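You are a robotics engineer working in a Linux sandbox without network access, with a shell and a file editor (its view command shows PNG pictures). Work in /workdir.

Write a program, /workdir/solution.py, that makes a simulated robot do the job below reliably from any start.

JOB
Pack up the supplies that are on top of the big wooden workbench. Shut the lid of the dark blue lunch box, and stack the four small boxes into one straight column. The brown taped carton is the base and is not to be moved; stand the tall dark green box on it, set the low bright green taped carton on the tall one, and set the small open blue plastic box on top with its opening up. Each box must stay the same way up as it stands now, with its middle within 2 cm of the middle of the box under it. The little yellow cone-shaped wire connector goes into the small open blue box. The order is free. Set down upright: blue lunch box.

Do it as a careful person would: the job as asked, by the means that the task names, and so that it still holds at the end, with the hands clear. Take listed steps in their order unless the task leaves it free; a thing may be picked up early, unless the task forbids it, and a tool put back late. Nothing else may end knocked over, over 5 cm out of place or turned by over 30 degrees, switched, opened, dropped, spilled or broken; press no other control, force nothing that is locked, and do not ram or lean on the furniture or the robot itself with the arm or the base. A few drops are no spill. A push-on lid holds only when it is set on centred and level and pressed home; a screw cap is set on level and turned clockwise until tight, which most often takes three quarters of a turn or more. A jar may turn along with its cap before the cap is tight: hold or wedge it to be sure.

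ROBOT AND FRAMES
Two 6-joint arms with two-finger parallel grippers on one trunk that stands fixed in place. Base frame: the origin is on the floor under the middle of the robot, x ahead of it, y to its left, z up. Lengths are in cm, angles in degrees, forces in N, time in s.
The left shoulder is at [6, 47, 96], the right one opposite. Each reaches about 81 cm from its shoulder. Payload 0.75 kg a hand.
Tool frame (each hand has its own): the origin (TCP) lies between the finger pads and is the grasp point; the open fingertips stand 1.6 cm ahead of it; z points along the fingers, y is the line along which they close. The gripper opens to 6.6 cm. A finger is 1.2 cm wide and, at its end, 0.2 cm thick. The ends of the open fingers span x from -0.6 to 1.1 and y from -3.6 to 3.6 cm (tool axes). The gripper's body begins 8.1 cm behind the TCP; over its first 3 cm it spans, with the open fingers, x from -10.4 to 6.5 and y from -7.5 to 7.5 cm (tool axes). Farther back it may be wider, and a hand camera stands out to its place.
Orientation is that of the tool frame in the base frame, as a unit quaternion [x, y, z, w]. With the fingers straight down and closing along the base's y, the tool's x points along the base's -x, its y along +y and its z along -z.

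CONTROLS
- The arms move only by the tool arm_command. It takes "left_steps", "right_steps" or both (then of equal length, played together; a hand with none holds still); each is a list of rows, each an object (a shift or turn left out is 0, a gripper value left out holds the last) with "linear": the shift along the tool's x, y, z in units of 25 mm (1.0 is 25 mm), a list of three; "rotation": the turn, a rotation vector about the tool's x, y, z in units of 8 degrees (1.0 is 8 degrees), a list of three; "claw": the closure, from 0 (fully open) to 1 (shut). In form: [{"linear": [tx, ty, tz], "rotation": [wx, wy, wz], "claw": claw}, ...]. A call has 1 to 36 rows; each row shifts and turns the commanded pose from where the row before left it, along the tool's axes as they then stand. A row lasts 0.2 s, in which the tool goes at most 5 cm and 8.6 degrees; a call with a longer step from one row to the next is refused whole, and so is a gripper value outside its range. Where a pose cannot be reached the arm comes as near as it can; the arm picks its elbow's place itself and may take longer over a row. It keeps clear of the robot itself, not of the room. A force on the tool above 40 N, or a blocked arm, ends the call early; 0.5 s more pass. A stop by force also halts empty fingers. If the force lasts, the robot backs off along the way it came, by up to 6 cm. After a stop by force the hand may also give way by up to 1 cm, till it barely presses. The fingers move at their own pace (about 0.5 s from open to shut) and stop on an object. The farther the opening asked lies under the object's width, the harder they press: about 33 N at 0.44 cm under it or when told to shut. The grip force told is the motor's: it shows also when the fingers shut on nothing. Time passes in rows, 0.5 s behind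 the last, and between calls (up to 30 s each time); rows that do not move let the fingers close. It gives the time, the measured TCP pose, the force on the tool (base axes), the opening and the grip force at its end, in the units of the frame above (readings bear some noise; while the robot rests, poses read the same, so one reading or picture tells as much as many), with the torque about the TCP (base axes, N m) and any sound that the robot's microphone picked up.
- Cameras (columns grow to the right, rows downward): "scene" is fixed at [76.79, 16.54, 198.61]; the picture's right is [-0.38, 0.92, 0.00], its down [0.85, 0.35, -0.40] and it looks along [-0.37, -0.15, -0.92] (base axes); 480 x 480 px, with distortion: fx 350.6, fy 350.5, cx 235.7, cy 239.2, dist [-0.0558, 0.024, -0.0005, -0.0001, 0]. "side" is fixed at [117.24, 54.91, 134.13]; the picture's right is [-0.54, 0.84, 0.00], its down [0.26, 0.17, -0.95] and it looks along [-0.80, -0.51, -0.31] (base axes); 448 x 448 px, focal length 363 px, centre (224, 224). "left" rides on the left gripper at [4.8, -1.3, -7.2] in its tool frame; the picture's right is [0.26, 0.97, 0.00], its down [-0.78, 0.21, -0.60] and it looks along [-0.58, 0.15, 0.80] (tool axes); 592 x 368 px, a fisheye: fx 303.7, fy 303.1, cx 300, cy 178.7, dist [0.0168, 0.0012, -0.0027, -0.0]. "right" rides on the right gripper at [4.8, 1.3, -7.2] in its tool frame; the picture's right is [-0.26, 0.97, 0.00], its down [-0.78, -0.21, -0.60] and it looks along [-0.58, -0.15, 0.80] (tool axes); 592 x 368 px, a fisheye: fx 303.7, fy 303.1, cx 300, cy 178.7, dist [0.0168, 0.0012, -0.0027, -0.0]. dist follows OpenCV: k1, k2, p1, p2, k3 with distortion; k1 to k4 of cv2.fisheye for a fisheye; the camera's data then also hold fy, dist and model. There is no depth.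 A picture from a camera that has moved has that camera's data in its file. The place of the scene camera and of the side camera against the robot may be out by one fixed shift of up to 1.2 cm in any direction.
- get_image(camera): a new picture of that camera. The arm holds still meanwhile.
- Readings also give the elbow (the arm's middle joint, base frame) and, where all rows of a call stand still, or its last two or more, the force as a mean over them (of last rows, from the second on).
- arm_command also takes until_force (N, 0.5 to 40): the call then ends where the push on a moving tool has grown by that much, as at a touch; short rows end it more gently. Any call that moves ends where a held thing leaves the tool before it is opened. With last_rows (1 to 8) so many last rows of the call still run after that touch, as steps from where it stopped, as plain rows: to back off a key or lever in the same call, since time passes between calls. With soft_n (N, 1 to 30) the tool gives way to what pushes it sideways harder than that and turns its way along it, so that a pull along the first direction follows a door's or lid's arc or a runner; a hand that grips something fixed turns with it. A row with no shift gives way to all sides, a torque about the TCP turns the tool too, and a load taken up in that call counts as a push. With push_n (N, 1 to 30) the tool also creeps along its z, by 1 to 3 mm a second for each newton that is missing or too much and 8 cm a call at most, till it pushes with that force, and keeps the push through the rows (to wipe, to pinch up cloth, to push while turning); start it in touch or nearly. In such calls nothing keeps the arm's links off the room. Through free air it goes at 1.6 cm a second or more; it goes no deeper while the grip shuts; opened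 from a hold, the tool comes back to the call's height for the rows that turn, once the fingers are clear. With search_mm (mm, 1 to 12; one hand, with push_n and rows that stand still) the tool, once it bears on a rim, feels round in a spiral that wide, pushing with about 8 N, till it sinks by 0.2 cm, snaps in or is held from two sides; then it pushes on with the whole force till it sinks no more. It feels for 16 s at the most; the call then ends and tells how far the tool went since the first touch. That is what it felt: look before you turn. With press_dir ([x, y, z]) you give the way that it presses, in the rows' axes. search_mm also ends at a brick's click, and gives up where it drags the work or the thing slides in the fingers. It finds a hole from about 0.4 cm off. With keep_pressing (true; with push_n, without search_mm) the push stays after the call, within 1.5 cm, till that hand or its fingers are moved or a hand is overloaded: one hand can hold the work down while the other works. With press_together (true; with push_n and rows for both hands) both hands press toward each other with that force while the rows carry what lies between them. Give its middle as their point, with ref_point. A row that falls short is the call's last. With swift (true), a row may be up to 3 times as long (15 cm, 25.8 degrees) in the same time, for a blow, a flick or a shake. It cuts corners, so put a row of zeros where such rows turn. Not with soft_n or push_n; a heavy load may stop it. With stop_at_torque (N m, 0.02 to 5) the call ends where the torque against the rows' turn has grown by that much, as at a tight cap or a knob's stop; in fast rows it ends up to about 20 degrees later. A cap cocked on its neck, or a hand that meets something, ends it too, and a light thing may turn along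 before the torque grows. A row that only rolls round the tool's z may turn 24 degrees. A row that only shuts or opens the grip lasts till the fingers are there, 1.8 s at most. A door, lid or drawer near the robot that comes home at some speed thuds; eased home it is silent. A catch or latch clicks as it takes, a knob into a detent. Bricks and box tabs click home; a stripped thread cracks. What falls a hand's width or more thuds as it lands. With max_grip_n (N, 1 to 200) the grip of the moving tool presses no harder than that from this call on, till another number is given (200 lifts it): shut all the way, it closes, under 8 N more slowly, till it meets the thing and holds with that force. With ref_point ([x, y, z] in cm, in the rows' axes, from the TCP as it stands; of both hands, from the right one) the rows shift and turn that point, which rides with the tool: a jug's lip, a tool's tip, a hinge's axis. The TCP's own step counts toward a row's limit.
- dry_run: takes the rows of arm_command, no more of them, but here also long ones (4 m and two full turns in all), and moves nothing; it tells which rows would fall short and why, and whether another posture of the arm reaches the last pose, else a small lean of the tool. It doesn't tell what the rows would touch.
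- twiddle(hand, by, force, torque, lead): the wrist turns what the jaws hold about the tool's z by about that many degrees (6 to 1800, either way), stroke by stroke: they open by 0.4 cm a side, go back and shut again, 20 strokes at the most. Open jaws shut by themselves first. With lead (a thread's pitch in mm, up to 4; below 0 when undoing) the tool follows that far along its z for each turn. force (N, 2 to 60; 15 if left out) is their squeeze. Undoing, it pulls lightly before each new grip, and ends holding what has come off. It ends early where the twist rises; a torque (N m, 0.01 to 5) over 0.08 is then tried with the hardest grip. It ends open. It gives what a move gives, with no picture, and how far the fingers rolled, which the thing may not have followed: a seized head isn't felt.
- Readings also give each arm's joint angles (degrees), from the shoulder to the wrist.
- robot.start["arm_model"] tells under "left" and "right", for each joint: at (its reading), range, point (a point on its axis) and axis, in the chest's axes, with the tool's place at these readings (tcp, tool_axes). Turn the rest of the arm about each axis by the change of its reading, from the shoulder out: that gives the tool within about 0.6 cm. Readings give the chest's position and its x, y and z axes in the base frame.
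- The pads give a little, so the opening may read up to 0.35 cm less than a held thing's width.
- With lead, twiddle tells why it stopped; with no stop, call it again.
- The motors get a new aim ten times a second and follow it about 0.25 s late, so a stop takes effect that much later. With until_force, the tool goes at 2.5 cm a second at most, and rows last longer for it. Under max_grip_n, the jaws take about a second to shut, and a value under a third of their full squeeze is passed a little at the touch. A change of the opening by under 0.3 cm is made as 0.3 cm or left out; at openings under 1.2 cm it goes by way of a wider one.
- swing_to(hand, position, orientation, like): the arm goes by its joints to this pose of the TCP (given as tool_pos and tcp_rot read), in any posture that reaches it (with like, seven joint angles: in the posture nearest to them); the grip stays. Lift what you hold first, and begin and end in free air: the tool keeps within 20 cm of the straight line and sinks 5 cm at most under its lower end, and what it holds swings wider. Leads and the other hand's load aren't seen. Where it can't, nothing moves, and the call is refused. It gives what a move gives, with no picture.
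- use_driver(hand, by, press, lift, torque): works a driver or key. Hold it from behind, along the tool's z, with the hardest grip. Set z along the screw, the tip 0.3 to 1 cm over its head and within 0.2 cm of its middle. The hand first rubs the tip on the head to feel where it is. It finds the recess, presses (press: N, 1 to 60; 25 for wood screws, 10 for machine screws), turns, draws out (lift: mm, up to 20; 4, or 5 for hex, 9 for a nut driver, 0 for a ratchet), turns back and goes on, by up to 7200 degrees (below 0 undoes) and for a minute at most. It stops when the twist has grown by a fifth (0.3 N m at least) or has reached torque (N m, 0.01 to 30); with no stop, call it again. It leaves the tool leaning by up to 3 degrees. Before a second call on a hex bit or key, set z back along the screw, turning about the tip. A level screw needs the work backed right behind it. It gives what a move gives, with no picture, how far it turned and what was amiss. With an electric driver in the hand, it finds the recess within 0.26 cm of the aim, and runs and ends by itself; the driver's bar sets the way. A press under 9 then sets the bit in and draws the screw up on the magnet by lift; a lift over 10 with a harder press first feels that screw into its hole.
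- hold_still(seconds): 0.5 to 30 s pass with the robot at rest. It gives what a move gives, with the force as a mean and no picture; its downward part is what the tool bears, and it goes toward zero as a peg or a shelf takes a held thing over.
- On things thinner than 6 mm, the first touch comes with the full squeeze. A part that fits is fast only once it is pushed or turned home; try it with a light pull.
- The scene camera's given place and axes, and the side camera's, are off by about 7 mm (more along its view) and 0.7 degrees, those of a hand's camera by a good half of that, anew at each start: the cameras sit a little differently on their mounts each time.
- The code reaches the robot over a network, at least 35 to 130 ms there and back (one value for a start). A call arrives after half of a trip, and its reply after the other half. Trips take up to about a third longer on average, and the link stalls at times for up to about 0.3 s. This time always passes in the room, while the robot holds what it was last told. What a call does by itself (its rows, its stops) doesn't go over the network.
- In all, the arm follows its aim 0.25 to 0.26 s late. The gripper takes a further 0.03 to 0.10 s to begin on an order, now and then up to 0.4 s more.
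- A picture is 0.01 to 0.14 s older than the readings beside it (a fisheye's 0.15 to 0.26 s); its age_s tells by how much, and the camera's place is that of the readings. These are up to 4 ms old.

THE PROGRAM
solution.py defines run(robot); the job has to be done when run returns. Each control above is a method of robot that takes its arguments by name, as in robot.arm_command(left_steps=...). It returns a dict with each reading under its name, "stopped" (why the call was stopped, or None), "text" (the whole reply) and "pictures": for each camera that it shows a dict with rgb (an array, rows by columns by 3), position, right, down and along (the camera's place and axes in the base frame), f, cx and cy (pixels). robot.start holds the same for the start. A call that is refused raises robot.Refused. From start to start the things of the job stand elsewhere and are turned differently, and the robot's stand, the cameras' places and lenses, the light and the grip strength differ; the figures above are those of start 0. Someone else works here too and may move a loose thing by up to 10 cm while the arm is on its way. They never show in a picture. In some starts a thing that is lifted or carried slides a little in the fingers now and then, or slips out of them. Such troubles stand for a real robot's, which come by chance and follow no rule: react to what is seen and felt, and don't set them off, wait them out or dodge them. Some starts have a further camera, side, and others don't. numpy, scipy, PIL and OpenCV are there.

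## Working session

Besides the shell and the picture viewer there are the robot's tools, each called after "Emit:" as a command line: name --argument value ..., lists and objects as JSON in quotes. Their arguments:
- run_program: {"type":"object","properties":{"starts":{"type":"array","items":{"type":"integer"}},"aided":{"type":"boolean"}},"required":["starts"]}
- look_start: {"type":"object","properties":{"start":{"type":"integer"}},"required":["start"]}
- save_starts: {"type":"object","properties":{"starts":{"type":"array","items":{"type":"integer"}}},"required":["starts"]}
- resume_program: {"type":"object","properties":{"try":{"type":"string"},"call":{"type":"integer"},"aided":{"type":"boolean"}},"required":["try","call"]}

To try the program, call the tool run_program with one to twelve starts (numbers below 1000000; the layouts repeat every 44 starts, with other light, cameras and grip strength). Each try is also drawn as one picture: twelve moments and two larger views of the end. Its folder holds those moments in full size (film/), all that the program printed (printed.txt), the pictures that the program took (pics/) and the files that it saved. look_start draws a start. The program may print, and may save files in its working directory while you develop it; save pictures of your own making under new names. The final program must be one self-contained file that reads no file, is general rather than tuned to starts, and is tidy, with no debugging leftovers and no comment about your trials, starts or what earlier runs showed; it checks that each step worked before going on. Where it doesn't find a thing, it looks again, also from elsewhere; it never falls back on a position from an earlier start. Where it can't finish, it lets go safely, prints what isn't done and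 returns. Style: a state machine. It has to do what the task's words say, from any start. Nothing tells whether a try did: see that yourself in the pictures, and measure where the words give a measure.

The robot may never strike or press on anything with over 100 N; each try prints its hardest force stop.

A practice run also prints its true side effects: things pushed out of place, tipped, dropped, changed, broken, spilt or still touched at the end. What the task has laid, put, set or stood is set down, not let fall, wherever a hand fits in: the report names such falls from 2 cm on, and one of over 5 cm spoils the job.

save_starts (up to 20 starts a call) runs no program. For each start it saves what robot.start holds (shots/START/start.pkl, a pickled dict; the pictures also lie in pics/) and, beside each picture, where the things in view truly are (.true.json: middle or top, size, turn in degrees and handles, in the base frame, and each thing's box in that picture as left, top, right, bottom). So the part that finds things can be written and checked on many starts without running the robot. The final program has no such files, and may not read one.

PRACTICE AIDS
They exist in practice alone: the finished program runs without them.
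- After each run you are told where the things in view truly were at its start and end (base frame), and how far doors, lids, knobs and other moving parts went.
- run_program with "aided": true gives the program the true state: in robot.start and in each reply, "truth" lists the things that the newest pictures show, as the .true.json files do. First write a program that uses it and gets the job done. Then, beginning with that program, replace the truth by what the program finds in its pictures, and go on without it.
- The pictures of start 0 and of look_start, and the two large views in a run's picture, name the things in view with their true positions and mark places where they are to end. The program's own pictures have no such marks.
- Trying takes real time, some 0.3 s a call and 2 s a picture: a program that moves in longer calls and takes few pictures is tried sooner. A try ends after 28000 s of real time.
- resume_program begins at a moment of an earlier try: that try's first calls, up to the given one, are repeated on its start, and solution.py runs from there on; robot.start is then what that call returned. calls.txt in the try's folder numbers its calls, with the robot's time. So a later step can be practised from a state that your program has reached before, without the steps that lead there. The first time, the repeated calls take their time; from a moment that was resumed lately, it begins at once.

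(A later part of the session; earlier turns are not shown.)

```bash
cd /workdir/dev; cat parts/30_view.py
```

```text
# ------------------------------------------------------------------------------------ seeing

WOOD_TINT = np.array([0.12, -0.25])


def camera_pose(picture):
    axes = Rotation.from_matrix(np.transpose([picture[key] for key in ("right", "down", "along")]))
    return pose_of(picture["position"], axes.as_matrix())


class View:
    """One picture, with its camera and how well each pixel matches each paint."""

    def __init__(self, picture, camera=None):
        self.camera, self.pose = camera, camera_pose(picture)
        self.focal = np.array([picture["f"], picture.get("fy", picture["f"])])
        self.centre = np.array([picture["cx"], picture["cy"]])
        self.fisheye = picture.get("model") == "fisheye"
        self.distortion = np.array(picture.get("dist", np.zeros(5)), float)
        self.rgb = np.asarray(picture["rgb"], np.float32)
        self.opponent = cv2.GaussianBlur(self.rgb, (0, 0), 0.6) @ np.float32(
            [[0.33, 2.0, 0.0], [0.34, -2.0, 1.3], [0.33, 0.0, -1.3]])
        self.matches = self.match_paints()
        self.open = np.ones(self.rgb.shape[:2], np.float32)

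    def match_paints(self):
        """Colours are taken as log ratios, with the bare wood in the picture as the reference."""
        logs = np.log(cv2.GaussianBlur(self.rgb, (0, 0), 1.0 if self.fisheye else 0.6) + 4)
        red, blue, light = logs[..., 0] - logs[..., 1], logs[..., 2] - logs[..., 1], logs[..., 1]
        tint, level = WOOD_TINT, 5.0
        for reach in (0.09, 0.05, 0.04):
            wood = (np.abs(red - tint[0]) < reach) & (np.abs(blue - tint[1]) < reach + 0.02)
            wood &= light > 4.6
            if wood.mean() > 0.03:
                tint, level = np.median([red[wood], blue[wood]], axis=1), np.median(light[wood])
        red, blue, light = red + WOOD_TINT[0] - tint[0], blue + WOOD_TINT[1] - tint[1], light - level
        grey = ramp(np.hypot(red - 0.03, blue + 0.04), 0.15, 0.09)
        match = np.zeros((len(Paint),) + red.shape, np.float32)
        match[Paint.BLUE] = (ramp(red, -0.08, -0.2) * ramp(blue, -0.02, 0.1)
                             * ramp(red + 0.8 * blue, 0.04, -0.04))
        match[Paint.NAVY] = (ramp(blue, 0.08, 0.2) * ramp(red, 0.0, -0.05)
                             * ramp(red + 0.8 * blue, -0.04, 0.04))
        match[Paint.GREEN] = ramp(red, 0.0, -0.14) * ramp(blue, -0.1, -0.18)
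        match[Paint.DARK] = (ramp(light, -0.15, -0.45) * ramp(red, 0.03, -0.06) * ramp(red, -0.3, -0.2)
                             * ramp(blue, 0.12, 0.04) * ramp(blue, -0.26, -0.18))
        match[Paint.YELLOW] = ramp(blue, -0.48, -0.62) * ramp(red, 0.32, 0.24) * ramp(red, -0.05, 0.03)
        match[Paint.BROWN] = (ramp(red, 0.12, 0.18) * ramp(red, 0.36, 0.3)
                              * ramp(blue, -0.2, -0.28) * ramp(blue, -0.56, -0.46))
        match[Paint.TAPE] = np.maximum(
            ramp(blue - red * 0.5, -0.42, -0.52) * ramp(red, 0.02, 0.1) * ramp(red, 0.32, 0.26),
            0.5 * ramp(light, 0.15, 0.3))
        match[Paint.GREEN_SIDE] = np.maximum(match[Paint.GREEN], 0.7 * grey)
        match[Paint.BROWN_SIDE] = np.maximum(match[Paint.BROWN], 0.7 * grey)
        cool = ramp(red, 0.02, -0.03) * ramp(red, -0.22, -0.15) * ramp(np.abs(blue + 0.04), 0.14, 0.08)
        teal = ramp(red, -0.04, -0.1) * ramp(red, -0.35, -0.28) * ramp(np.abs(blue), 0.16, 0.1)
        match[Paint.GLOSSY_DARK] = np.max([match[Paint.DARK], 0.8 * cool * ramp(light, 0.6, -0.1),
                                           0.8 * teal * ramp(light, 0.15, -0.15), 0.55 * grey,
                                           0.55 * ramp(light, -0.3, -0.55) * ramp(blue, 0.12, 0.04)], axis=0)
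        glare = ramp(light, -0.3, -0.05) * ramp(blue, -0.07, -0.02) * ramp(red, 0.01, -0.03) * ramp(red, -0.3, -0.2)
        match[Paint.GLOSSY_BLUE] = np.maximum(match[Paint.BLUE], glare * (0.65 + 0.3 * ramp(blue - red, 0.04, 0.16)))
        match[Paint.FINGER] = ramp(self.opponent[..., 0], 95, 70)
        return match

    def pixels(self, points):
        """Where points given in the camera's frame show."""
        k = self.distortion
        if self.fisheye:
            radius = norm(points[..., :2])[..., None] + 1e-9
            angle = np.arctan2(radius, points[..., 2:])
            square = angle * angle
            bent = angle * (1 + square * (k[0] + square * (k[1] + square * (k[2] + square * k[3]))))
            flat = points[..., :2] * np.where(angle < 1.6, bent, angle) / radius
        else:
            flat = points[..., :2] / np.maximum(points[..., 2:], 1e-3)
            square = (flat * flat).sum(-1, keepdims=True)
            skew = k[[3, 2]] * square + 2 * flat * (flat @ k[[3, 2]])[..., None]
            flat = flat * (1 + square * (k[0] + square * (k[1] + square * k[4]))) + skew
        return flat * self.focal + self.centre

    @staticmethod
    def sample(image, pixels):
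        """The image's values at rows of pixels; zero outside it."""
        pixels = np.clip(pixels, -9, 9999).astype(np.float32)
        return cv2.remap(image, pixels[..., 0], pixels[..., 1], cv2.INTER_LINEAR)

    def cover(self, shape, relative, chosen):
        """Per pose of the shape in the camera's frame: the area of its patches that matches
        their paint, and the area of them that shows at all (both in pixels)."""
        points = carry(relative, shape.points[chosen])
        normals = shape.normals[chosen] @ np.swapaxes(relative[..., :3, :3], -1, -2)
        facing = np.maximum(-(normals * points).sum(-1), 0) / norm(points) ** 3
        pixels = self.pixels(points)
        areas = facing * shape.areas[chosen] * self.focal.prod() * self.sample(self.open, pixels)
        matching = np.zeros(len(relative))
        for paint in np.unique(shape.paints[chosen]):
            mine = shape.paints[chosen] == paint
            matching += (self.sample(self.matches[paint], pixels[:, mine]) * areas[:, mine]).sum(-1)
        return matching, areas.sum(-1)


def hidden_behind(eye, points, blocks, balls):
    """Which points are hidden from the eye by blocks (pose, size) or balls (x, y, z, radius)."""
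    hidden = np.zeros(len(points), bool)
    for pose, size in blocks:
        origin = carry(inverse(pose), eye[None])
        rays = carry(inverse(pose), points) - origin + 1e-9
        ends = (np.multiply.outer([-0.5, 0.5], size)[:, None] - origin) / rays
        enter, leave = ends.min(0).max(-1), ends.max(0).min(-1)
        hidden |= (enter < leave) & (leave > 0) & (enter < 0.995)
    if len(balls):
        rays, middles = points - eye, balls[:, :3] - eye
        nearest = np.clip(rays @ middles.T / norm(rays)[:, None] ** 2, 0, 1)
        hidden |= (norm(nearest[..., None] * rays[:, None] - middles) < balls[:, 3]).any(-1)
    return hidden


class Fit:
    """The pose of a shape that best explains a view.

    Both the shape and the camera may be off from where they are thought to be. `doubt` holds the
    standard deviations of the shape's shift and turn along its own axes; `camera_doubt` is the
    square root of the covariance of the camera's shift and turn about `pivot`.
    """

    def __init__(self, view, shape, guess, doubt, camera_doubt=np.zeros((6, 0)), pivot=np.zeros(3),
                 blocks=(), balls=()):
        self.view, self.shape, self.guess, self.pivot = view, shape, guess, pivot
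        self.camera_guess, self.blocks, self.balls = view.pose, blocks, balls
        own_doubt = np.kron(np.eye(2), guess[:3, :3]) * doubt
        self.doubt = block_diag(own_doubt[:, np.array(doubt) > 0], camera_doubt)
        self.state = np.zeros(self.doubt.shape[1])
        self.covariance = np.eye(len(self.state))
        self.area = self.fill = self.shown = self.outline = self.edges = 0.0

    def poses(self, states):
        """The shape's and the camera's poses for states counted in standard deviations."""
        values = states @ self.doubt.T
        return (twist(values[..., :6], self.guess[:3, 3]) @ self.guess,
                twist(values[..., 6:], self.pivot) @ self.camera_guess)

    def relative(self, states):
        pose, camera = self.poses(states)
        return inverse(camera) @ pose

    @property
    def pose(self):
        return self.poses(self.state)[0]

    @property
    def camera(self):
        return self.poses(self.state)[1]

    def unhidden(self, points):
        pose, camera = self.poses(self.state)
        return ~hidden_behind(camera[:3, 3], carry(pose, points), self.blocks, self.balls)

    def patches_in_sight(self, most):
        eye = inverse(self.relative(self.state))[:3, 3]
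        rays = eye - self.shape.points
        facing = (rays * self.shape.normals).sum(-1) > -0.15 * norm(rays)
        chosen = np.flatnonzero(facing & self.unhidden(self.shape.points))
        return np.sort(RANDOM.permutation(chosen)[:most])

    def search(self, rounds=12, tries=300, bar=0.5):
        """Random search for the pose whose patches cover the most colour that matches above a bar."""
        spread = np.eye(len(self.state)) * 1.3
        for step in range(rounds):
            chosen = self.patches_in_sight(400 if step < rounds - 3 else 1000)
            if len(chosen) < 10:
                break
            states = self.state + RANDOM.normal(size=(tries * (1 if step else 4), len(spread))) @ spread
            matching, area = self.view.cover(self.shape, self.relative(states), chosen)
            score = (matching - bar * area) / (area.max() + 1) - 0.001 * (states ** 2).sum(-1)
            best = states[np.argsort(score)[-tries // 10:]]
            offsets = best - self.state
            spread = np.linalg.cholesky(0.7 * offsets.T @ offsets / len(best) * (0.6 if step else 0.4)
                                        + 0.35 * spread.T @ spread).T
            self.state = best[-tries // 20:].mean(0)
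        return self.judge()

    def judge(self):
        """fill: how much of what shows has the right colour; shown: how much of the shape shows."""
        relative = self.relative(self.state)
        points = carry(relative, self.shape.points)
        facing = np.maximum(-(self.shape.normals @ relative[:3, :3].T * points).sum(-1), 0)
        whole = (facing / norm(points) ** 3 * self.shape.areas).sum() * self.view.focal.prod()
        chosen = self.patches_in_sight(None)
        self.area = self.fill = self.shown = 0.0
        if len(chosen):
            matching, area = self.view.cover(self.shape, relative[None], chosen)
            self.area, self.fill, self.shown = area[0], matching[0] / (area[0] + 1), area[0] / (whole + 1)
        return self

    def edge_samples(self):
        """Points on the edges in sight, their directions, a point on the painted side of each,
        the paint, and whether it is a crease between two faces in sight."""
        eye = inverse(self.relative(self.state))[:3, 3]
        rows = []
        for edge in self.shape.edges:
            middle, along = edge.middle, edge.half / norm(edge.half)
            ray = (eye - middle) / norm(eye - middle)
            seen = [ray @ face for face in edge.faces]
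            crease = len(seen) == 2 and min(seen) > 0.04
            if max(seen) < 0.04 or (crease and edge.radius):
                continue
            if crease:
                middle = middle + edge.crease_shift
            elif edge.radius:
                aside = np.cross(along, ray) / norm(np.cross(along, ray))
                middle = middle + edge.radius * (edge.inward - aside * np.sign(aside @ edge.inward))
            count = int(np.clip(norm(edge.half) * self.view.focal[0] / norm(eye - middle) / 1.5, 3, 30))
            for point in middle + np.outer(cells(1.85, 1.85 / count), edge.half):
                rows.append((point, along, edge.inward, edge.paint, crease))
        if not rows:
            return None
        columns = [np.array(column) for column in zip(*rows)]
        pixels = self.view.pixels(carry(self.relative(self.state), columns[0]))
        keep = self.unhidden(columns[0]) & (self.view.sample(self.view.open, pixels[None])[0] > 0.99)
        return [column[keep] for column in columns] if keep.sum() > 8 else None

    def find_edges(self, samples, reach):
        """Across each sample: the outward normal, where the picture's edge lies, and its weight."""
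        points, along, inside, paints, creases = samples
        view, relative = self.view, self.relative(self.state)
        here, ahead, within = (view.pixels(carry(relative, points + step * 0.05))
                               for step in (0, along, inside))
        tangent = (ahead - here) / (norm(ahead - here)[:, None] + 1e-9)
        normal = tangent[:, ::-1] * [1, -1]
        normal *= np.where(((within - here) * normal).sum(-1) > 0, -1, 1)[:, None]
        offsets = np.arange(-reach, reach + 0.1, 0.5)
        line = here[:, None] + offsets[:, None] * normal[:, None]
        normals, tangents = normal[:, None], tangent[:, None]
        step = sum(view.sample(view.opponent, line + normals + side * tangents)
                   - view.sample(view.opponent, line - normals + side * tangents)
                   for side in (-1.5, 0, 1.5)) / 3
        strength = norm(step)
        painted = np.zeros_like(strength)
        for paint in np.unique(paints):
            mine = paints == paint
            inner, outer = (view.sample(view.matches[paint], (line + side * normals)[mine])
                            for side in (-2, 2.5))
            painted[mine] = np.where(creases[mine, None], (inner + outer) / 3, inner * (1 - 0.6 * outer))
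        clear = np.minimum(*(view.sample(view.open, line + side * normals) for side in (-2, 2))) > 0.99
        peak = (strength >= np.roll(strength, 1, 1)) & (strength >= np.roll(strength, -1, 1))
        worth = strength / (strength + 12) * ramp(strength, 3, 7) * (0.1 + painted) * peak * clear
        worth[:, [0, -1]] = 0
        best = np.clip((worth * np.exp(-(offsets / reach) ** 2)).argmax(1), 1, len(offsets) - 2)
        before, top, after = (strength[np.arange(len(best)), best + i] for i in (-1, 0, 1))
        fine = np.clip(0.25 * (after - before) / (2 * top - before - after + 1e-6), -0.5, 0.5)
        found = here + (offsets[best] + fine)[:, None] * normal
        return normal, found, worth[np.arange(len(best)), best]

    def polish(self, reaches=(8, 6, 4, 3, 2, 2)):
        """Gauss-Newton steps that lay the shape's edges on the picture's."""
        size = len(self.state)
        for reach in reaches:
            samples = self.edge_samples()
            if samples is None:
                self.outline = self.edges = 0.0
                break
            normal, found, worth = self.find_edges(samples, reach)
            for _ in range(3):
                states = self.state + np.r_[np.zeros((1, size)), 0.01 * np.eye(size)]
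                misses = ((self.view.pixels(carry(self.relative(states), samples[0])) - found)
                          * normal).sum(-1)
                slopes, miss = (misses[1:] - misses[0]) / 0.01, misses[0]
                weights = worth / (1 + (miss / (0.3 * reach)) ** 2) ** 2
                self.covariance = np.linalg.inv((slopes * weights) @ slopes.T + np.eye(size))
                self.state = self.state - self.covariance @ (slopes @ (weights * miss) + self.state)
            met, outer = (np.abs(miss) < 1.2) & (worth > 0.12), ~samples[4]
            self.outline, self.edges = met[outer].sum() / max(outer.sum(), 1), met.mean()
        return self.judge()

    def sketch(self):
        """A quick fit, for things that show small."""
        return max((copy.copy(self).search(8, 120, bar).polish((3, 2, 2)) for bar in (0.5, 0.7)), key=Fit.merit)

    def solve(self):
        """The best fit from the guess, from searches, and from random steps off the best so far."""
        best = copy.copy(self).polish((10, 10, 8, 6, 4, 3, 2, 2))
        for attempt in range(24):
            fit, reach = copy.copy(self), (8, 14, 18)[attempt % 3]
            if attempt < 6:
                fit.search(bar=(0.5, 0.85)[attempt % 2])
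            else:
                fit.state = best.state * RANDOM.uniform(0.5, 1) + RANDOM.normal(size=len(fit.state)) * 0.7
            best = max(best, fit.polish((reach, reach, 8, 6, 4, 3, 2, 2)), key=Fit.merit)
            if best.edges > 0.9 - 0.01 * attempt and best.fill > 0.6:
                break
        return best

    def merit(self):
        return self.edges * (1 + self.fill) - 0.005 * self.state @ self.state
```

```bash
cd /workdir/dev; cat parts/40_arm.py parts/50_world.py
```

```text
# -------------------------------------------------------------------------------------- arms

UPPER_ARM, FOREARM, HAND, ELBOW_BEND = 30.594, 30.0, 20.0, 11.31
JOINT_LIMITS = np.array([[-130, -90, 26, -168, -100, -168], [130, 66, 166, 168, 122, 168]])
COMPLIANCE = np.array([0.19, 0.19, 0.15, 0.35, 0.35, 0.35])  # degrees per N m
DEAD_ZONE = 10.0  # of the wrist's bend, where its two rolling joints line up
STRENGTH = 2.2  # the greatest burden that a shoulder can raise
WIDE_OPEN, RELEASE_OPENING = 6.6, 2.6
FINGERTIP = np.array([0.3, 0, 1.6])
REST = {"linear": [0, 0, 0]}


def links(joints):
    """The elbow, the wrist and the tool's pose, counted from the shoulder."""
    q = np.moveaxis(joints, -1, 0)
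    swing = turn(2, q[0])
    elbow = (swing @ turn(1, q[1] + ELBOW_BEND))[..., 2] * UPPER_ARM
    forearm = swing @ turn(1, q[1] + q[2])
    wrist = elbow + forearm[..., 2] * FOREARM
    axes = forearm @ turn(2, q[3]) @ turn(1, q[4]) @ turn(2, q[5])
    return elbow, wrist, pose_of(wrist + axes[..., 2] * HAND, axes)


def joints_for(tool):
    """The inverse of links, with the forearm rolled by under 90 degrees; NaN out of reach."""
    wrist = tool[..., :3, 3] - tool[..., :3, 2] * HAND
    span = np.where(norm(wrist) < UPPER_ARM + FOREARM, np.maximum(norm(wrist), 1), np.nan)
    slope = np.degrees(np.arctan2(norm(wrist[..., :2]), wrist[..., 2]))
    upper, lower = (np.degrees(np.arccos(np.clip((a * a + span * span - b * b) / (2 * a * span), -1, 1)))
                    for a, b in ((UPPER_ARM, FOREARM), (FOREARM, UPPER_ARM)))
    rest = np.swapaxes(turn(2, heading(wrist)) @ turn(1, slope + lower), -1, -2) @ tool[..., :3, :3]
    way = np.where(rest[..., 0, 2] < 0, -1, 1)[..., None]
    return np.stack([heading(wrist), slope - upper - ELBOW_BEND, upper + lower + ELBOW_BEND,
                     heading(way * rest[..., :, 2]), way[..., 0] * lean(rest),
                     heading(way * rest[..., 2, :] * [-1, 1, 1])], -1)


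def flipped(joints):
    """The other posture of the wrist for the same pose."""
    return wrap(joints * [1, 1, 1, 1, -1, 1] + [0, 0, 0, 180, 0, 180])


def allowed(joints):
    return ((joints > JOINT_LIMITS[0]) & (joints < JOINT_LIMITS[1])).all(-1)


def burden(joints, weight):
    """What the arm and a load in kg weigh about the shoulder; a level upper arm alone gives 1."""
    upper, lower = np.sin(np.radians([joints[..., 1] + ELBOW_BEND, joints[..., 1] + joints[..., 2]]))
    return upper + 0.6 * lower + weight * norm(links(joints)[2][..., :2, 3]) / 30


def jacobian(joints):
    """The tool's shift and turn for a degree of each joint."""
    tools = links(joints + np.r_[np.zeros((1, 6)), 0.01 * np.eye(6)])[2]
    return np.transpose([between(tools[0], tool) for tool in tools[1:]]) / 0.01


def joints_near(joints, tool, stiffness):
    """Joints near the given ones that put the TCP at the tool's place, turned nearly like it."""
    weights = np.array([30, 30, 30, 1, 1, 1])
    moved = joints.copy()
    for _ in range(3):
        slopes = np.r_[jacobian(moved) * weights[:, None], stiffness * np.eye(6)]
        misses = np.r_[between(links(moved)[2], tool) * weights, stiffness * (joints - moved)]
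        moved = moved + np.clip(np.linalg.lstsq(slopes, misses, rcond=None)[0], -10, 10)
    return moved


def hand_balls(opening):
    """The hand's outline in the tool frame, as balls (x, y, z, radius); the fingers come first."""
    fingers = [(0.3 - 0.07 * min(depth, 3) + across * (0.5 + 0.29 * depth),
                side * (opening / 2 + 0.16 + 0.41 * depth), 1.6 - depth, 0)
               for depth in (0, 1.5, 3, 4.5, 6, 7.5) for across in (-1, 1) for side in (-1, 1)]
    rail = [(0, y, -10, 2.6) for y in np.linspace(-5.5, 5.5, 5)]
    cameras = [(4.7, y, -8.2, 1.8) for y in (-1.5, 1.5)] + [(-9, 0, -12, 3.5)]
    return np.array(fingers + rail + cameras + [(4, 0, -11, 2.6), (-1, 0, -14, 3.5), (0, 0, -19, 4.5)])


def finger_edges(opening, steps):
    """Points along the four edges of each finger, from its tip: by step, edge and finger."""
    outer = hand_balls(opening)[:24, :3].reshape(6, 2, 2, 3)
    corners = np.concatenate([outer, outer * [1, 0, 1] + np.sign(outer) * Y * opening / 2], 1)
    return np.linspace(corners[0], corners[-1], steps)


def carry_balls(pose, balls):
    middles = carry(pose, balls[:, :3])
    return np.concatenate([middles, np.broadcast_to(balls[:, 3:], middles.shape[:-1] + (1,))], -1)


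class Arm:
    """One arm: where its hand truly is, and how to make its soft joints go where they should.

    The true pose is that of the joints as read plus `error` (six joint offsets and a shift),
    which is learnt from the hand's camera.
    """

    ERROR_AT_START = np.diag([0.6, 0.6, 0.8, 2.5, 2.0, 2.5, 2.0, 2.0, 0.7]) ** 2
    ERROR_PER_MOVE = np.diag([0.2, 0.2, 0.3, 0.8, 0.8, 0.8, 0.3, 0.3, 0.3]) ** 2

    def __init__(self, robot, side):
        self.robot, self.side = robot, side
        self.outward = 1 if side == "left" else -1
        self.shoulder = np.array([6.0, 47.0 * self.outward, 96.0])
        self.signs = np.where([1, 0, 0, 1, 0, 1], -self.outward, 1)
        self.home = np.array([10.0 * self.outward, -25, 85, 0, 100, 0])
        self.error, self.error_doubt = np.zeros(9), self.ERROR_AT_START
        self.extra_lag, self.stretched = np.zeros((2, 6)), 62.0
        self.load = self.grip = None
        self.clicks = 0
        self.read(robot.start)
        self.aim = self.joints_at_look = self.joints
        self.aim_known = False
        self.mount = inverse(self.pose) @ camera_pose(robot.start["pictures"][side])

    def read(self, reply):
        axes = Rotation.from_quat(reply[f"{self.side}_tcp_rot"]).as_matrix()
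        self.joints = np.delete(reply[f"{self.side}_joint angles"], 2) * self.signs
        self.joints = joints_near(self.joints, pose_of(reply[f"{self.side}_tool_pos"] - self.shoulder, axes), 0.5)
        self.opening = reply[f"{self.side}_gripper_width"]

    @property
    def origin(self):
        return self.shoulder + self.error[6:]

    @property
    def pose(self):
        return self.pose_at(self.joints)

    @property
    def weight(self):
        return self.load.weight if self.load else 0

    def pose_at(self, joints):
        return shifted(links(joints + self.error[:6])[2], self.origin)

    def joints_at(self, poses):
        return joints_for(shifted(poses, -self.origin)) - self.error[:6]

    def balls_at(self, joints, opening=None):
        """The hand and the forearm in the base frame."""
        elbow, wrist, tool = links(joints + self.error[:6])
        hand = carry_balls(tool, hand_balls(self.opening if opening is None else opening))
        forearm = elbow[..., None, :] + np.linspace(0, 0.85, 6)[:, None] * (wrist - elbow)[..., None, :]
        forearm = np.concatenate([forearm, np.full(forearm.shape[:-1] + (1,), 4.0)], -1)
        return np.concatenate([hand, forearm], -2) + np.r_[self.origin, 0]

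    def blocks(self):
        """Blocks around the whole arm, for the other one to keep clear of."""
        elbow, wrist, _ = links(self.joints)
        q = self.joints
        return [(pose_of(self.origin + elbow / 2, turn(2, q[0]) @ turn(1, q[1])), np.array([16, 9, 38])),
                (pose_of(self.origin + (elbow + wrist) / 2, turn(2, q[0]) @ turn(1, q[1] + q[2])),
                 np.array([9, 9, 38])),
                (self.pose @ pose_of((-2.5, 0, -15.5)), np.array([20, 16, 16])),
                (self.pose @ pose_of((0, 0, -3)), np.array([6, self.opening + 6, 9]))]

    def camera_doubt(self):
        """How far off the hand's pose may be (see Fit), after the way gone since the last look."""
        travel = np.abs(self.joints - self.joints_at_look).max()
        self.error_doubt = self.error_doubt + self.ERROR_PER_MOVE * np.clip(travel / 30, 0.2, 1.5)
        self.joints_at_look = self.joints
        return np.linalg.cholesky(self.error_slopes() @ self.error_doubt @ self.error_slopes().T)

    def error_slopes(self):
        return np.c_[jacobian(self.joints + self.error[:6]), np.eye(6, 3)]

    def correct(self, pose, covariance):
        """Take in a better estimate of the hand's pose."""
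        slopes = self.error_slopes()
        before = slopes @ self.error_doubt @ slopes.T
        gain = self.error_doubt @ slopes.T @ np.linalg.inv(before)
        for _ in range(3):
            self.error = self.error + gain @ between(self.pose, pose)
        self.error_doubt = self.error_doubt - 0.9 * gain @ (before - covariance) @ gain.T

    def forget_error(self):
        self.error, self.error_doubt = np.zeros(9), self.ERROR_AT_START

    def lag(self, joints, ways):
        """How far weight and friction keep each joint from its aim after a move that way."""
        lever = burden(joints, self.weight)
        sag = np.array([-0.05, 0.35 + 1.05 * lever, 0.33 + 0.4 * self.weight, 0, 0, 0])
        friction = np.array([0.24, 0.66 + 0.35 * abs(lever), 0.53, 0.35, 0.35, 0.3])
        rising, falling = self.extra_lag
        return sag + (rising + falling) / 2 + ways * ((rising - falling) / 2 - friction)

    def aims_along(self, path):
        """What to command so that the joints follow a path, and the way each one goes last."""
        lag, ways = np.where([0, 1, 1, 0, 0, 0], self.lag(path[0], 0), path[0] - self.aim), np.zeros(6)
        aims = [self.aim]
        for before, after in zip(path[:-1], path[1:]):
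            moving = np.abs(after - before) > 0.02
            ways = np.where(moving, np.sign(after - before), ways)
            lag = np.where(moving, self.lag(after, ways), lag)
            aims += [before - lag, after - lag] if len(aims) == 1 else [after - lag]
        return np.array(aims), ways

    def awkward(self, path):
        """Which steps of a path are better made by the joints than by rows.

        Rows fall short at the wrist's dead point. Where the arm is stretched and the shoulder and
        the elbow turn against each other, their friction reads as a great force and stops them.
        """
        moves, middles = np.diff(path, axis=0), (path[:-1] + path[1:]) / 2
        opposed = (moves[:, 1] * moves[:, 2] < 0) & (middles[:, 2] < self.stretched)
        return opposed | (np.abs(middles[:, 4]) < DEAD_ZONE)

    @staticmethod
    def rows_along(aims, pace):
        """Rows of at most `pace` cm each that start and end gently."""
        tools = links(aims)[2]
        steps = np.max([norm(np.diff(tools[:, :3, 3], axis=0)) / pace,
                        norm(np.diff(aims, axis=0)) / min(1.5 * pace + 1, 5.5),
                        np.abs(np.diff(aims[:, 1:], axis=0).sum(-1)) / 6], axis=0)
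        done = np.r_[0, np.cumsum(steps + 1e-6)]
        count = int(np.ceil(done[-1])) + 2
        speeds = np.minimum(1, 0.45 * np.minimum(np.arange(count, 0, -1), np.arange(count) + 1))
        marks = np.r_[0, np.cumsum(speeds)] * done[-1] / speeds.sum()
        tools = links(resampled(aims, done, marks))[2]
        moves = [between(np.eye(4), move) for move in inverse(tools[:-1]) @ tools[1:]]
        return [{"linear": (move[:3] / 2.5).tolist(), "rotation": (move[3:] / 8).tolist()}
                for move in moves]

    def heed(self, reply):
        """Take in the reply to a move, and raise what went wrong in it."""
        self.read(reply)
        self.clicks += "click" in reply["text"]
        stopped = reply["stopped"] or "out of reach" in reply["text"] and "short of its aim"
        if stopped:
            self.aim, self.aim_known = self.joints, False
        if self.load and not self.load.fills(self.opening):
            lost, self.load = self.load, None
            lost.pose = self.pose @ self.grip
            raise Trouble(f"the {lost.name} slipped out of the fingers")
        if stopped:
            raise Stopped(f"the {self.side} arm stopped: {stopped}")

    def send(self, rows, **options):
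        for first in range(0, len(rows), 36):
            self.heed(self.robot.arm_command(**{f"{self.side}_steps": rows[first:first + 36]}, **options))

    def glide(self, aims, pace):
        self.aim = aims[-1]
        self.send(self.rows_along(aims, pace) + [REST] * 2)

    def swing(self, aim, pace=0.5):
        """Go by the joints, which also settles where the command stands; by rows if that is refused."""
        tool = shifted(links(aim)[2], self.shoulder)
        try:
            reply = self.robot.swing_to(
                hand=self.side, position=tool[:3, 3].tolist(),
                orientation=Rotation.from_matrix(tool[:3, :3]).as_quat().tolist(),
                like=np.insert(aim * self.signs, 2, 0).tolist())
        except self.robot.Refused:
            return self.glide(np.array([self.aim, aim]), pace)
        self.aim, self.aim_known = aim, True
        self.heed(reply)

    def follow(self, path, pace, touching=False):
        """Go along a path of joints, and learn from where they come to rest."""
        if not self.aim_known:
            self.swing(self.joints - self.lag(self.joints, 0))
        aims, ways = self.aims_along(path)
        awkward = self.awkward(np.r_[path[:1], path])
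        awkward[0] = awkward[1]
        cuts = np.r_[0, np.flatnonzero(np.diff(awkward)) + 1, len(awkward)]
        for first, last in zip(cuts[:-1], cuts[1:]):
            if not awkward[first]:
                self.glide(aims[first:last + 1], pace)
                continue
            for index in [*range(first + 1, last, max(int(pace), 1)), last]:
                self.swing(aims[index], pace)
        if awkward[-1]:
            self.send([REST] * 2)
        if not touching:
            miss = (self.joints - path[-1]) * np.where([0, 0, 0, 1, 0, 1], not awkward[-1], 1)
            self.extra_lag += 0.6 * np.clip(miss, -0.8, 0.8) * [ways > 0, ways < 0]
            self.aim_known &= np.abs(miss).max() < 2

    def persist(self, path_from_here, pace, touching=False):
        """Follow a path and go on after a stop, the more often if it may be due to friction."""
        for tries in itertools.count(1):
            try:
                return self.follow(path_from_here(), pace, touching)
            except Stopped:
                self.stretched = min(max(self.stretched, self.joints[2] + 6), 80)
                if tries >= (12 if self.joints[2] < 66 else 3):
                    raise

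    def line(self, goals):
        """The joints along the straight ways from pose to pose."""
        path = [self.joints]
        for goal in np.reshape(goals, (-1, 4, 4)):
            begin = self.pose_at(path[-1])
            move = between(begin, goal)
            count = int(max(norm(move[:3]), norm(move[3:]) / 3)) + 1
            for share in np.arange(1, count + 1) / count:
                pose = shifted(twist(move * share, begin[:3, 3]) @ begin, -self.origin)
                path.append(joints_near(path[-1] + self.error[:6], pose, 0.15) - self.error[:6])
        if not allowed(path[-1]):
            raise Trouble(f"the {self.side} arm cannot reach that far")

    def slide(self, goal, pace=1.0, within=0.3):
        """Go straight to a pose, and make up for what the joints fall short of it."""
        for _ in range(3):
            self.persist(lambda: self.line(goal), pace)
            if norm(between(self.pose, goal)[:3]) < within:
                return
        if norm(between(self.pose, goal)[:3]) > within + 0.7:
            raise Trouble(f"something holds up the {self.side} arm")

    def touch_down(self, goal, farthest=2.0, step=0.4):
        """Sink to a pose and on below it, until something holds the hand up by more than a step."""
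        for depth in np.arange(step, farthest + step, step):
            self.persist(lambda: self.line(shifted(goal, -depth * Z)), 0.6, touching=True)
            if self.pose[2, 3] > goal[2, 3] - depth + step + 0.05:
                return
        raise Trouble(f"the {self.side} hand meets nothing under it")

    def press(self, force):
        """Bear down with about this force, by aiming the soft joints beyond where they are."""
        give = COMPLIANCE * np.degrees(-force / 100) * jacobian(self.joints)[2]
        self.swing(self.joints + give - self.lag(self.joints, np.clip(4 * give, -1, 1)))

    def set_opening(self, opening, **options):
        self.send([{"claw": float(np.clip(1 - opening / WIDE_OPEN, 0, 1))}, REST], **options)


# ------------------------------------------------------------------------------------ things

@dataclass(eq=False)
class Thing:
    name: str
    shape: Shape
    paints: list
    squeeze: float = 0.0
    weight: float = 0.0
    pose: np.ndarray = None

    @property
    def size(self):
        return self.shape.size

    @property
    def middle(self):
        return self.pose[:3, 3]

    def fills(self, opening):
        """Whether fingers that stop at this opening have the thing between them."""
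        return self.size[1] - 0.9 < opening < max(self.size[1] + 0.45, 2.6)

    def stood_under(self, pose, level=BENCH):
        """Its pose when it stands upright on a level under this pose."""
        return pose_of(np.r_[pose[:2, 3], level + self.size[2] / 2], turn(2, heading(pose[:3, 0])))

    def corners(self, pose=None):
        return carry(self.pose if pose is None else pose, grid(*np.outer(self.size, [-0.5, 0.5])))

    def balls(self):
        """Points all over its surface, in its own frame."""
        points = grid(*[np.linspace(-length, length, int(length / 2.4) + 2) / 2 for length in self.size])
        points = points[(np.abs(points) > self.size / 2 - 0.01).any(-1)]
        return np.c_[points, np.zeros(len(points))]


class World:
    """The arms, and the things of the job where they are believed to be."""

    def __init__(self, robot):
        self.arms = [Arm(robot, side) for side in ("left", "right")]
        self.base = Thing("brown carton", taped_carton((11, 7, 6), Paint.BROWN, Paint.BROWN_SIDE, 2.42, 2.75),
                          [Paint.BROWN, Paint.TAPE])
        self.tall_box = Thing("tall dark green box", plain_box((8.5, 6, 15), Paint.GLOSSY_DARK, 0.2),
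                              [Paint.DARK], 25, 0.35)
        self.low_box = Thing("bright green carton",
                             taped_carton((9, 5, 4), Paint.GREEN, Paint.GREEN_SIDE, 2.45, 1.83), [Paint.GREEN], 20, 0.15)
        self.open_box = Thing("open blue box", plain_box((9.5, 5.7, 7), Paint.GLOSSY_BLUE, 0.25, 0.27),
                              [Paint.BLUE], 15, 0.05)
        self.connector = Thing("wire connector", winged_cone(), [Paint.YELLOW], 10)
        self.lunch_box = Thing("lunch box", lunch_box(105), [Paint.NAVY])
        self.boxes = [self.base, self.tall_box, self.low_box, self.open_box]
        self.front = np.inf
        self.lid_angle = 105
        self.latched = self.stowed = False
        self.setbacks = 0

    def whims(self, count):
        """Random costs that make a choice come out differently after it has failed."""
        return RANDOM.uniform(0, 0.6 * self.setbacks, count)

    def other(self, arm):
        return self.arms[arm is self.arms[0]]

    def under(self, box):
        return self.boxes[self.boxes.index(box) - 1]

    def offset(self, box):
        """How far a box is from where it belongs on the one under it."""
        support = self.under(box)
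        return box.middle - support.middle - Z * (support.size[2] + box.size[2]) / 2

    @property
    def pile(self):
        """The base and the boxes that are somewhere above it."""
        return [self.base] + [box for box in self.boxes[1:] if box in self.placed()
                              and box.middle[2] > BENCH + box.size[2] / 2 + 2]

    @property
    def column(self):
        """The boxes that stand well on one another, from the base up.

        One that is yet to be built on is held to a closer limit, as it is still easy to set right.
        """
        def stands_well(box):
            limit = 1.15 if box is self.pile[-1] and box is not self.open_box else 1.65
            return box in self.pile and self.base.pose is not None and norm(self.offset(box)) < limit

        return [self.base, *itertools.takewhile(stands_well, self.boxes[1:])]

    def settle(self, thing):
        """Believe a thing that has left the fingers to stand upright on what is under it."""
        top = [box for box in self.pile if box is not thing][-1]
        x, y, z = thing.middle - top.middle
        on_top = thing in self.boxes and z > top.size[2] / 2 and np.hypot(x, y) < 3.5
        thing.pose = thing.stood_under(thing.pose, top.middle[2] + top.size[2] / 2 if on_top else BENCH)

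    def set_lid(self, angle):
        self.lid_angle, self.lunch_box.shape = angle, lunch_box(angle)

    def standing(self):
        """The things that are neither in a hand nor put away."""
        things = [self.lunch_box] + self.boxes + [self.connector] * (not self.stowed)
        return [thing for thing in things if all(arm.load is not thing for arm in self.arms)]

    def placed(self):
        return [thing for thing in self.standing() if thing.pose is not None]

    def blocks(self, *without):
        things = [thing for thing in self.placed() if thing not in without]
        blocks = [(thing.pose, thing.size) for thing in things]
        if self.lunch_box in things:
            blocks.append((self.lunch_box.pose @ lid_pose(self.lid_angle) @ pose_of(Z * LID_THICKNESS / 2),
                           np.r_[LUNCH_BOX_SIZE[:2] + [1, 0], LID_THICKNESS]))
        return blocks

    def obstacles(self, *without):
        """The blocks, and one more for whatever lies on the bench behind the things of the job."""
        return self.blocks(*without) + [(pose_of((CLUTTER_X + 20, 0, BENCH)), np.array([40, 200, 14]))]
```

```bash
cd /workdir/dev; cat parts/55_eyes.py parts/65_route.py
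```

```text
def sound(fit):
    """Whether a fit can be trusted. Blur takes the more colour from a thing the smaller it shows."""
    fill = fit.fill * (1 + 4 / np.sqrt(fit.area + 10))
    least_fill = 0.35 if fit.outline > 0.8 and fit.area > 2000 else 0.52
    return fit.shown > 0.15 and fill > least_fill and fit.outline > 0.45 and fill * fit.outline > 0.32


def quality(fit):
    return fit.fill * fit.outline


class Eyes:
    """Takes the pictures and keeps the world in step with them."""

    STANDING_DOUBTS = [0.7, 0.7, 0.15, 0.5, 0.5, 4], [1.8, 1.8, 0.3, 1, 1, 12]
    HELD_DOUBTS = [0.8, 0.8, 0.8, 3, 3, 3], [1.8, 0.9, 2.2, 3, 14, 3]  # it slides only along the pads

    def __init__(self, robot, world):
        self.robot, self.world = robot, world
        self.calibrated = set()

    def picture(self, camera):
        reply = self.robot.get_image(camera=camera)
        for arm in self.world.arms:  # an arm at rest may creep
            arm.read(reply)
        return View(reply["pictures"][camera], camera)

    def arms_in(self, view):
        """What the arms hide in a view: their balls, grown to close the gaps between them."""
        arms = [arm for arm in self.world.arms if arm.side != view.camera]
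        return np.concatenate([arm.balls_at(arm.joints) for arm in arms]) + [0, 0, 0, 1.0]

    def hand_view(self, arm):
        """A picture by the hand's camera, with the fingers masked."""
        view = self.picture(arm.side)
        if arm not in self.calibrated and arm.load is None:
            self.calibrate(arm, view)
        view.pose = arm.pose @ arm.mount
        pixels = view.pixels(carry(inverse(arm.mount), finger_edges(arm.opening, 6))).astype(np.int32)
        for step, side in itertools.product(range(5), range(2)):
            cv2.fillConvexPoly(view.open, cv2.convexHull(np.vstack(pixels[step:step + 2, :, side])), 0)
        view.open = cv2.erode(view.open, np.ones((11, 11)))
        return view

    def calibrate(self, arm, view):
        """Find how the hand's camera sits on its mount from where it shows the fingertips."""
        view.pose = arm.mount
        for attempt in range(10):
            fit = Fit(view, fingertips(arm.opening), np.eye(4), np.zeros(6),
                      np.diag([0.35, 0.35, 0.35, 0.3, 0.3, 0.3]), arm.mount[:3, 3])
            fit.state = RANDOM.normal(size=6) * min(attempt, 1)
            if fit.polish((14, 10, 6, 4, 3, 3)).outline > 0.9:
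                arm.mount = fit.camera
                self.calibrated.add(arm)
                return

    @staticmethod
    def blobs(view, thing, count=3):
        """The places on the bench where a patch of the thing's colour and size shows best."""
        places = grid(*[np.arange(*ends, 0.5) for ends in WORK_AREA], [BENCH + thing.size[2] * 0.7])
        points = carry(inverse(view.pose), places)
        width = thing.size[:2].mean()
        blur = width * view.focal[0] / np.percentile(norm(points), 25) / 4
        match = view.matches[thing.paints].max(0) * view.open
        peaks = cv2.GaussianBlur(match, (0, 0), blur) - cv2.GaussianBlur(match, (0, 0), 2.5 * blur)
        scores = view.sample(peaks, view.pixels(points).reshape(-1, 4, 2)).ravel()
        while count and scores.max() > 0.08:
            best = places[scores.argmax()]
            yield np.r_[best[:2], BENCH + thing.size[2] / 2]
            scores[norm(places - best) < 0.7 * width + 1] = 0
            count -= 1

    def find(self, view, thing, balls):
        """Search the whole bench for a thing; the fit, or None."""
        spread, fits = 0.12 * thing.size[:2].mean() + 0.2, []
        for place in self.blobs(view, thing):
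            fits += [Fit(view, thing.shape, pose_of(place, turn(2, yaw)), [spread, spread, 0, 0, 0, 20],
                         blocks=self.world.blocks(thing), balls=balls).sketch() for yaw in (0, 60, -60)]
            fits = [fit for fit in fits if sound(fit) and fit.shown > 0.4 and fit.outline > 0.5]
            if any(quality(fit) > 0.6 for fit in fits):
                break
        return max(fits, key=quality, default=None)

    def locate(self, view, thing, balls, insist):
        """Look for a thing where it is believed to be, then elsewhere; whether it is accounted for.

        A thing whose place is hidden counts as there, unless we insist on seeing it.
        """
        for doubt in () if thing.pose is None else (0.7, 2.0):
            fit = Fit(view, thing.shape, thing.pose, [doubt, doubt, 0, 0, 0, 7 * doubt],
                      blocks=self.world.blocks(thing), balls=balls).judge()
            if fit.shown < 0.5 and not insist:
                return True
            fit = fit.sketch()
            if sound(fit):
                if doubt * norm(fit.state) > 1.1:
                    thing.pose = fit.pose
                return True
        fit = self.find(view, thing, balls)
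        if fit:
            thing.pose = fit.pose
        return fit is not None

    def read_lid(self, view, balls):
        """Tell from the lunch box's outline how far its lid stands open."""
        box, scores = self.world.lunch_box, {}
        for angle in (0, 80, 105):
            fit = Fit(view, lunch_box(angle), box.pose, [1, 1, 0, 0, 0, 5],
                      blocks=self.world.blocks(box), balls=balls).sketch()
            scores[angle] = quality(fit) * fit.fill ** 2 * fit.area
        self.world.set_lid(max(scores, key=scores.get))

    def survey(self, view, things, insist_on=()):
        """Bring the places of these things up to date; those that are missing."""
        world, balls = self.world, self.arms_in(view)
        if world.lunch_box in things and world.lunch_box.pose is not None and not world.latched:
            self.read_lid(view, balls)
        things = sorted(things, key=lambda thing: 0 if thing.pose is None else -thing.middle[2])
        missing = [thing for thing in things if thing not in world.pile[:-1]
                   and not self.locate(view, thing, balls, thing in insist_on)]
        corners = [thing.corners() for thing in things if thing not in missing]
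        world.front = min([world.front] + [points[:, 0].min() - 0.5 for points in corners])
        return missing

    def holds_connector(self, view):
        """Whether yellow shows through the open box's mouth, in its blue shade."""
        box = self.world.open_box
        mouth = grid(*[cells(length - 1, 0.2) for length in box.size[:2]], [box.size[2] / 2])
        pixels = view.pixels(carry(inverse(view.pose) @ box.pose, mouth))
        _, green, blue = view.sample(view.rgb * view.open[..., None], pixels[None])[0].T
        return (blue < 0.9 * green - 1).sum() > 3

    def sight(self, arm, thing):
        """Fit a thing in the hand camera's picture and learn from it where the hand truly is."""
        view, camera_doubt = self.hand_view(arm), arm.camera_doubt()
        blocks = self.world.blocks(thing) + [(hand.pose @ hand.grip, hand.load.size)
                                             for hand in self.world.arms if hand.load]

        def fit_of(shape, turn_doubt=1):
            return Fit(view, shape, thing.pose, [0.1, 0.1, 0, 0, 0, turn_doubt], camera_doubt,
                       arm.pose[:3, 3], blocks, self.arms_in(view)).solve()

        fit = fit_of(thing.shape)
        if thing is self.world.connector and fit.outline < 0.75:
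            lying = {yaw: fit_of(winged_cone(yaw), 15) for yaw in range(0, 360, 45)}
            yaw = max(lying, key=lambda yaw: lying[yaw].merit())
            yaw += heading((inverse(thing.pose) @ lying[yaw].pose)[:3, 0])
            fit = max(fit, fit_of(winged_cone()), fit_of(winged_cone(yaw)), key=Fit.merit)
        if not sound(fit) or norm(fit.state) > 5.5:
            return False
        thing.pose, thing.shape = fit.pose, fit.shape
        arm.correct(fit.camera @ inverse(arm.mount), camera_doubt @ fit.covariance[-6:, -6:] @ camera_doubt.T)
        return True

    def measure(self, view, box, guess):
        """A box's pose by a hand's camera whose place is known, or None.

        The wider doubt is used only where it explains the picture clearly better.
        """
        doubt, wider_doubt = self.STANDING_DOUBTS if box in self.world.standing() else self.HELD_DOUBTS

        def fit_with(doubt):
            return Fit(view, box.shape, guess, doubt, blocks=self.world.blocks(box),
                       balls=self.arms_in(view)).solve()

        fit = fit_with(doubt)
        if not sound(fit) or fit.outline < 0.88:
            wider = fit_with(wider_doubt)
            if not sound(fit) or wider.merit() > fit.merit() + 0.12:
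                fit = wider
        return fit.pose if sound(fit) else None

    def gauge(self, arm, box, believed):
        """Where a box is, by one picture of this hand's camera and by what was believed.

        The picture tells little about distance, so that is mostly kept unless the box has moved.
        """
        view = self.hand_view(arm)
        seen = self.measure(view, box, believed)
        if seen is None:
            raise Trouble(f"the {box.name} does not show where it should be")
        ray = believed[:3, 3] - view.pose[:3, 3]
        along = np.outer(ray, ray) / (ray @ ray)
        miss = between(believed, seen)
        if norm(miss[:3] - along @ miss[:3]) < 1.5 and norm(miss[:3]) < 2.5 and norm(miss[3:]) < 8:
            miss = np.r_[miss[:3] - 0.65 * along @ miss[:3], 0.35 * miss[3:] + 0.65 * along @ miss[3:]]
        return twist(miss, believed[:3, 3]) @ believed


def levelled(arm, path):
    """The path with its wrist joints bent so that the load stays upright between the ends."""
    def tilts(joints):
        return (arm.pose_at(joints) @ arm.grip)[..., :2, 2]

    wanted = np.linspace(tilts(path[0]), tilts(path[-1]), len(path))
    path = path.copy()
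    for _ in range(4):
        misses = wanted - tilts(path)
        slopes = (tilts(path[:, None] + 0.01 * np.eye(6)[3:]) - tilts(path)[:, None]) / 0.01
        square = np.swapaxes(slopes, 1, 2) @ slopes + 2e-5 * np.eye(2)
        path[:, 3:] += np.clip((slopes @ np.linalg.solve(square, misses[..., None]))[..., 0], -15, 15)
    upright = norm(wanted - tilts(path)).max() < 0.15 and np.abs(np.diff(path, axis=0)).max() < 9
    return path if upright else None


class Router:
    """Finds a path of joints for one arm, clear of the things, the bench and the other arm."""

    CARRYING_HEIGHTS = 3.5, 8, 11, 19

    def __init__(self, world, arm, room):
        self.arm, self.room, self.front = arm, room, world.front
        self.blocks = world.obstacles() + world.other(arm).blocks()
        self.load = None if arm.load is None else carry_balls(arm.grip, arm.load.balls())
        self.upright = arm.load in world.boxes

    def clearances(self, joints):
        balls = self.arm.balls_at(joints)
        if self.load is None:
            return np.minimum(gaps(balls, self.blocks), heights(balls))
        balls = np.concatenate([balls, carry_balls(self.arm.pose_at(joints), self.load)], -2)
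        return np.minimum(gaps(balls, self.blocks), 1.8 * heights(balls))

    def through(self, *stops):
        """The path through these joints, or None if it comes too near something or asks too much."""
        path = [stops[0][None]]
        for start, end in zip(stops[:-1], stops[1:]):
            path.append(np.linspace(start, end, int(np.abs(end - start).max() / 2) + 2)[1:])
        path = np.concatenate(path)
        path = levelled(self.arm, path) if self.upright else path
        if path is None or not allowed(path[len(path) // 8 + 1:]).all():
            return None
        burdens = burden(path, self.arm.weight)
        if burdens.max() > max(STRENGTH, burdens[0], burdens[-1]):
            return None
        gone = np.r_[0, np.cumsum(norm(np.diff(self.arm.pose_at(path)[:, :3, 3], axis=0)))]
        clearances = self.clearances(path)
        needed = np.minimum(clearances[0] + 0.12 * gone, clearances[-1] + 0.12 * (gone[-1] - gone)) - 0.3
        return path if (clearances > np.minimum(needed, self.room)).all() else None

    def low_ways(self, start, goal):
        """Stops that keep the load low over the bench and raise it late, the safest first."""
        arm, floor = self.arm, BENCH + self.arm.load.size[2] / 2
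        first, last = arm.pose_at(np.array([start, goal])) @ arm.grip
        spots = grid(np.arange(self.front + 3, CLUTTER_X - 5, 3.5), np.arange(-49, 50, 3.5))
        spots = np.r_[[first[:2, 3], last[:2, 3]], spots]
        spot, share = grid(np.arange(len(spots)), [0, 0.5, 1]).T
        turned = twist(np.outer(share, between(first, last) * [0, 0, 0, 1, 1, 1]), first[:3, 3]) @ first
        like = np.where([[True], [False], [False]], start, (start + np.outer(share, goal - start))[:, None])
        least, ways = min(self.room, *self.clearances(np.array([start, goal]))), []
        for height in self.CARRYING_HEIGHTS:
            feet = pose_of(np.c_[spots[spot.astype(int)], np.full(len(spot), floor + height)], turned[:, :3, :3])
            rises = np.array([floor + height - first[2, 3], last[2, 3] - floor - height])
            rises[rises < 1.5] = 0
            loads = np.stack(np.broadcast_arrays(
                first, shifted(first, rises[0] * Z), feet, shifted(feet, rises[1] * Z), last), 1)
            stops = nearest_wrist(arm.joints_at(loads[:, 1:-1] @ inverse(arm.grip)), like)
            costs = self.risks(loads[..., :3, 3] - floor * Z) + strain(stops).sum(-1)
            costs += np.abs(np.diff(stops, axis=1, append=np.broadcast_to(goal, (len(spot), 1, 6)))).max(-1).sum(-1) / 50
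            best = np.argsort(costs)[:np.isfinite(costs).sum()]
            best = best[self.clearances(stops[best]).min(-1) > least - 0.3][:40]
            ways += zip(costs[best], stops[best])
        return [stops for _, stops in sorted(ways, key=lambda way: way[0])]

    def risks(self, corners):
        """The harm if the load were to fall, summed along straight ways from corner to corner."""
        x, _, fall = np.moveaxis(np.linspace(corners[:, :-1], corners[:, 1:], 6), -1, 0)
        harm = 0.05 + ramp(fall, 3, 14) + 2 * ramp(x - self.front - 0.3 * fall, 3, -1)
        return (harm.mean(0) * norm(np.diff(corners, axis=1))).sum(-1)

    def stops_near(self, joints):
        """Postures a little above and behind one, the nearest first."""
        pose = self.arm.pose_at(joints)
        inward = (self.arm.shoulder - pose[:3, 3]) * [1, 1, 0]
        moves = [up * Z + back * way for up in (0, 5, 11, 19, 28) for back in (0, 6, 14, 24)
                 for way in (-pose[:3, 2], inward / norm(inward)) if up or back]
        stops = nearest_wrist(self.arm.joints_at(shifted(pose, np.array(sorted(moves, key=norm)))), joints)
        stops = stops[allowed(stops) & (stops[:, 2] > min(joints[2], 42))]
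        return [stop for stop in stops if self.clearances(stop) > self.room]

    def ways(self, start, goal):
        """Lists of stops between two postures, in the order in which to try them."""
        if self.load is not None:
            yield from self.low_ways(start, goal)
        yield []
        firsts = [stop for stop in self.stops_near(start) if self.through(start, stop) is not None]
        lasts = [stop for stop in self.stops_near(goal) if self.through(stop, goal) is not None]
        ways = [[stop] for stop in firsts + lasts] + list(itertools.product(firsts, lasts))
        ways.sort(key=lambda way: norm(np.diff([start, *way, goal], axis=0)[:, :3]).sum())
        yield from ways[:60] + ways[60::max(len(ways) // 120, 1)]
        if not self.upright:
            yield from ([first, self.arm.home, last] for first in firsts[::4] for last in lasts[::4])

    def route(self, goal):
        paths = (self.through(self.arm.joints, *way, goal) for way in self.ways(self.arm.joints, goal))
        return next((path for path in paths if path is not None), None)


def nearest_wrist(joints, like):
    """Of the wrist's two postures, the one nearer to `like` that leaves room to move."""
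    other = flipped(joints)
    nearer = (norm(other - like) < norm(joints - like)) & (np.abs(other[..., [3, 5]]).max(-1) < 130)
    return np.where((nearer & allowed(other))[..., None], other, joints)


def viewpoints(world, arm, sights, distance, elevation, room, facing=None):
    """Poses from which the hand's camera sees the things at the given poses, the best first.

    `distance`, `elevation` and the heading `facing` are what is liked, not what must be.
    """
    points = np.concatenate([thing.corners(pose) * 0.8 + pose[:3, 3] * 0.2 for thing, pose in sights])
    target = (points.min(0) + points.max(0)) / 2
    radial = heading(target - arm.shoulder)
    yaw, slope, far, above = grid(radial + np.arange(-48, 49, 12), np.arange(-5, 76, 8),
                                  distance * np.array([0.8, 1, 1.2, 1.5, 1.9]), [0, 8, 18]).T
    spread = np.degrees(np.arctan(np.ptp(points[:, 2]) * 0.62 / far))
    angle = np.radians(np.maximum(spread + 9, 15) + above)
    axes = pitched(yaw, slope + np.degrees(angle))
    ray = np.c_[-np.sin(angle), -0.13 * np.sign(arm.mount[1, 3]) * np.sin(angle), np.cos(angle)]
    poses = pose_of(target - (axes @ (arm.mount[:3, 3] + ray * far[:, None])[..., None])[..., 0], axes)
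    other = world.other(arm)
    costs = posture_costs(arm, poses, world.obstacles() + other.blocks() + [
        (pose, thing.size) for thing, pose in sights], room=room * 1.5, least=room)
    costs += 3 * np.abs(np.log(far / distance)) + np.abs(slope - elevation) / 25 + above / 40
    costs += np.abs(wrap(yaw - (radial if facing is None else facing))) / 60
    costs += world.whims(len(costs))
    best = np.argsort(costs)[:150]
    best = best[np.isfinite(costs[best])]
    blocks, balls = world.blocks(*[thing for thing, _ in sights]), other.balls_at(other.joints)
    hidden = [hidden_behind((poses[index] @ arm.mount)[:3, 3], points, blocks, balls).mean() for index in best]
    return poses[best[np.argsort(costs[best] + 6 * np.array(hidden))]]
```

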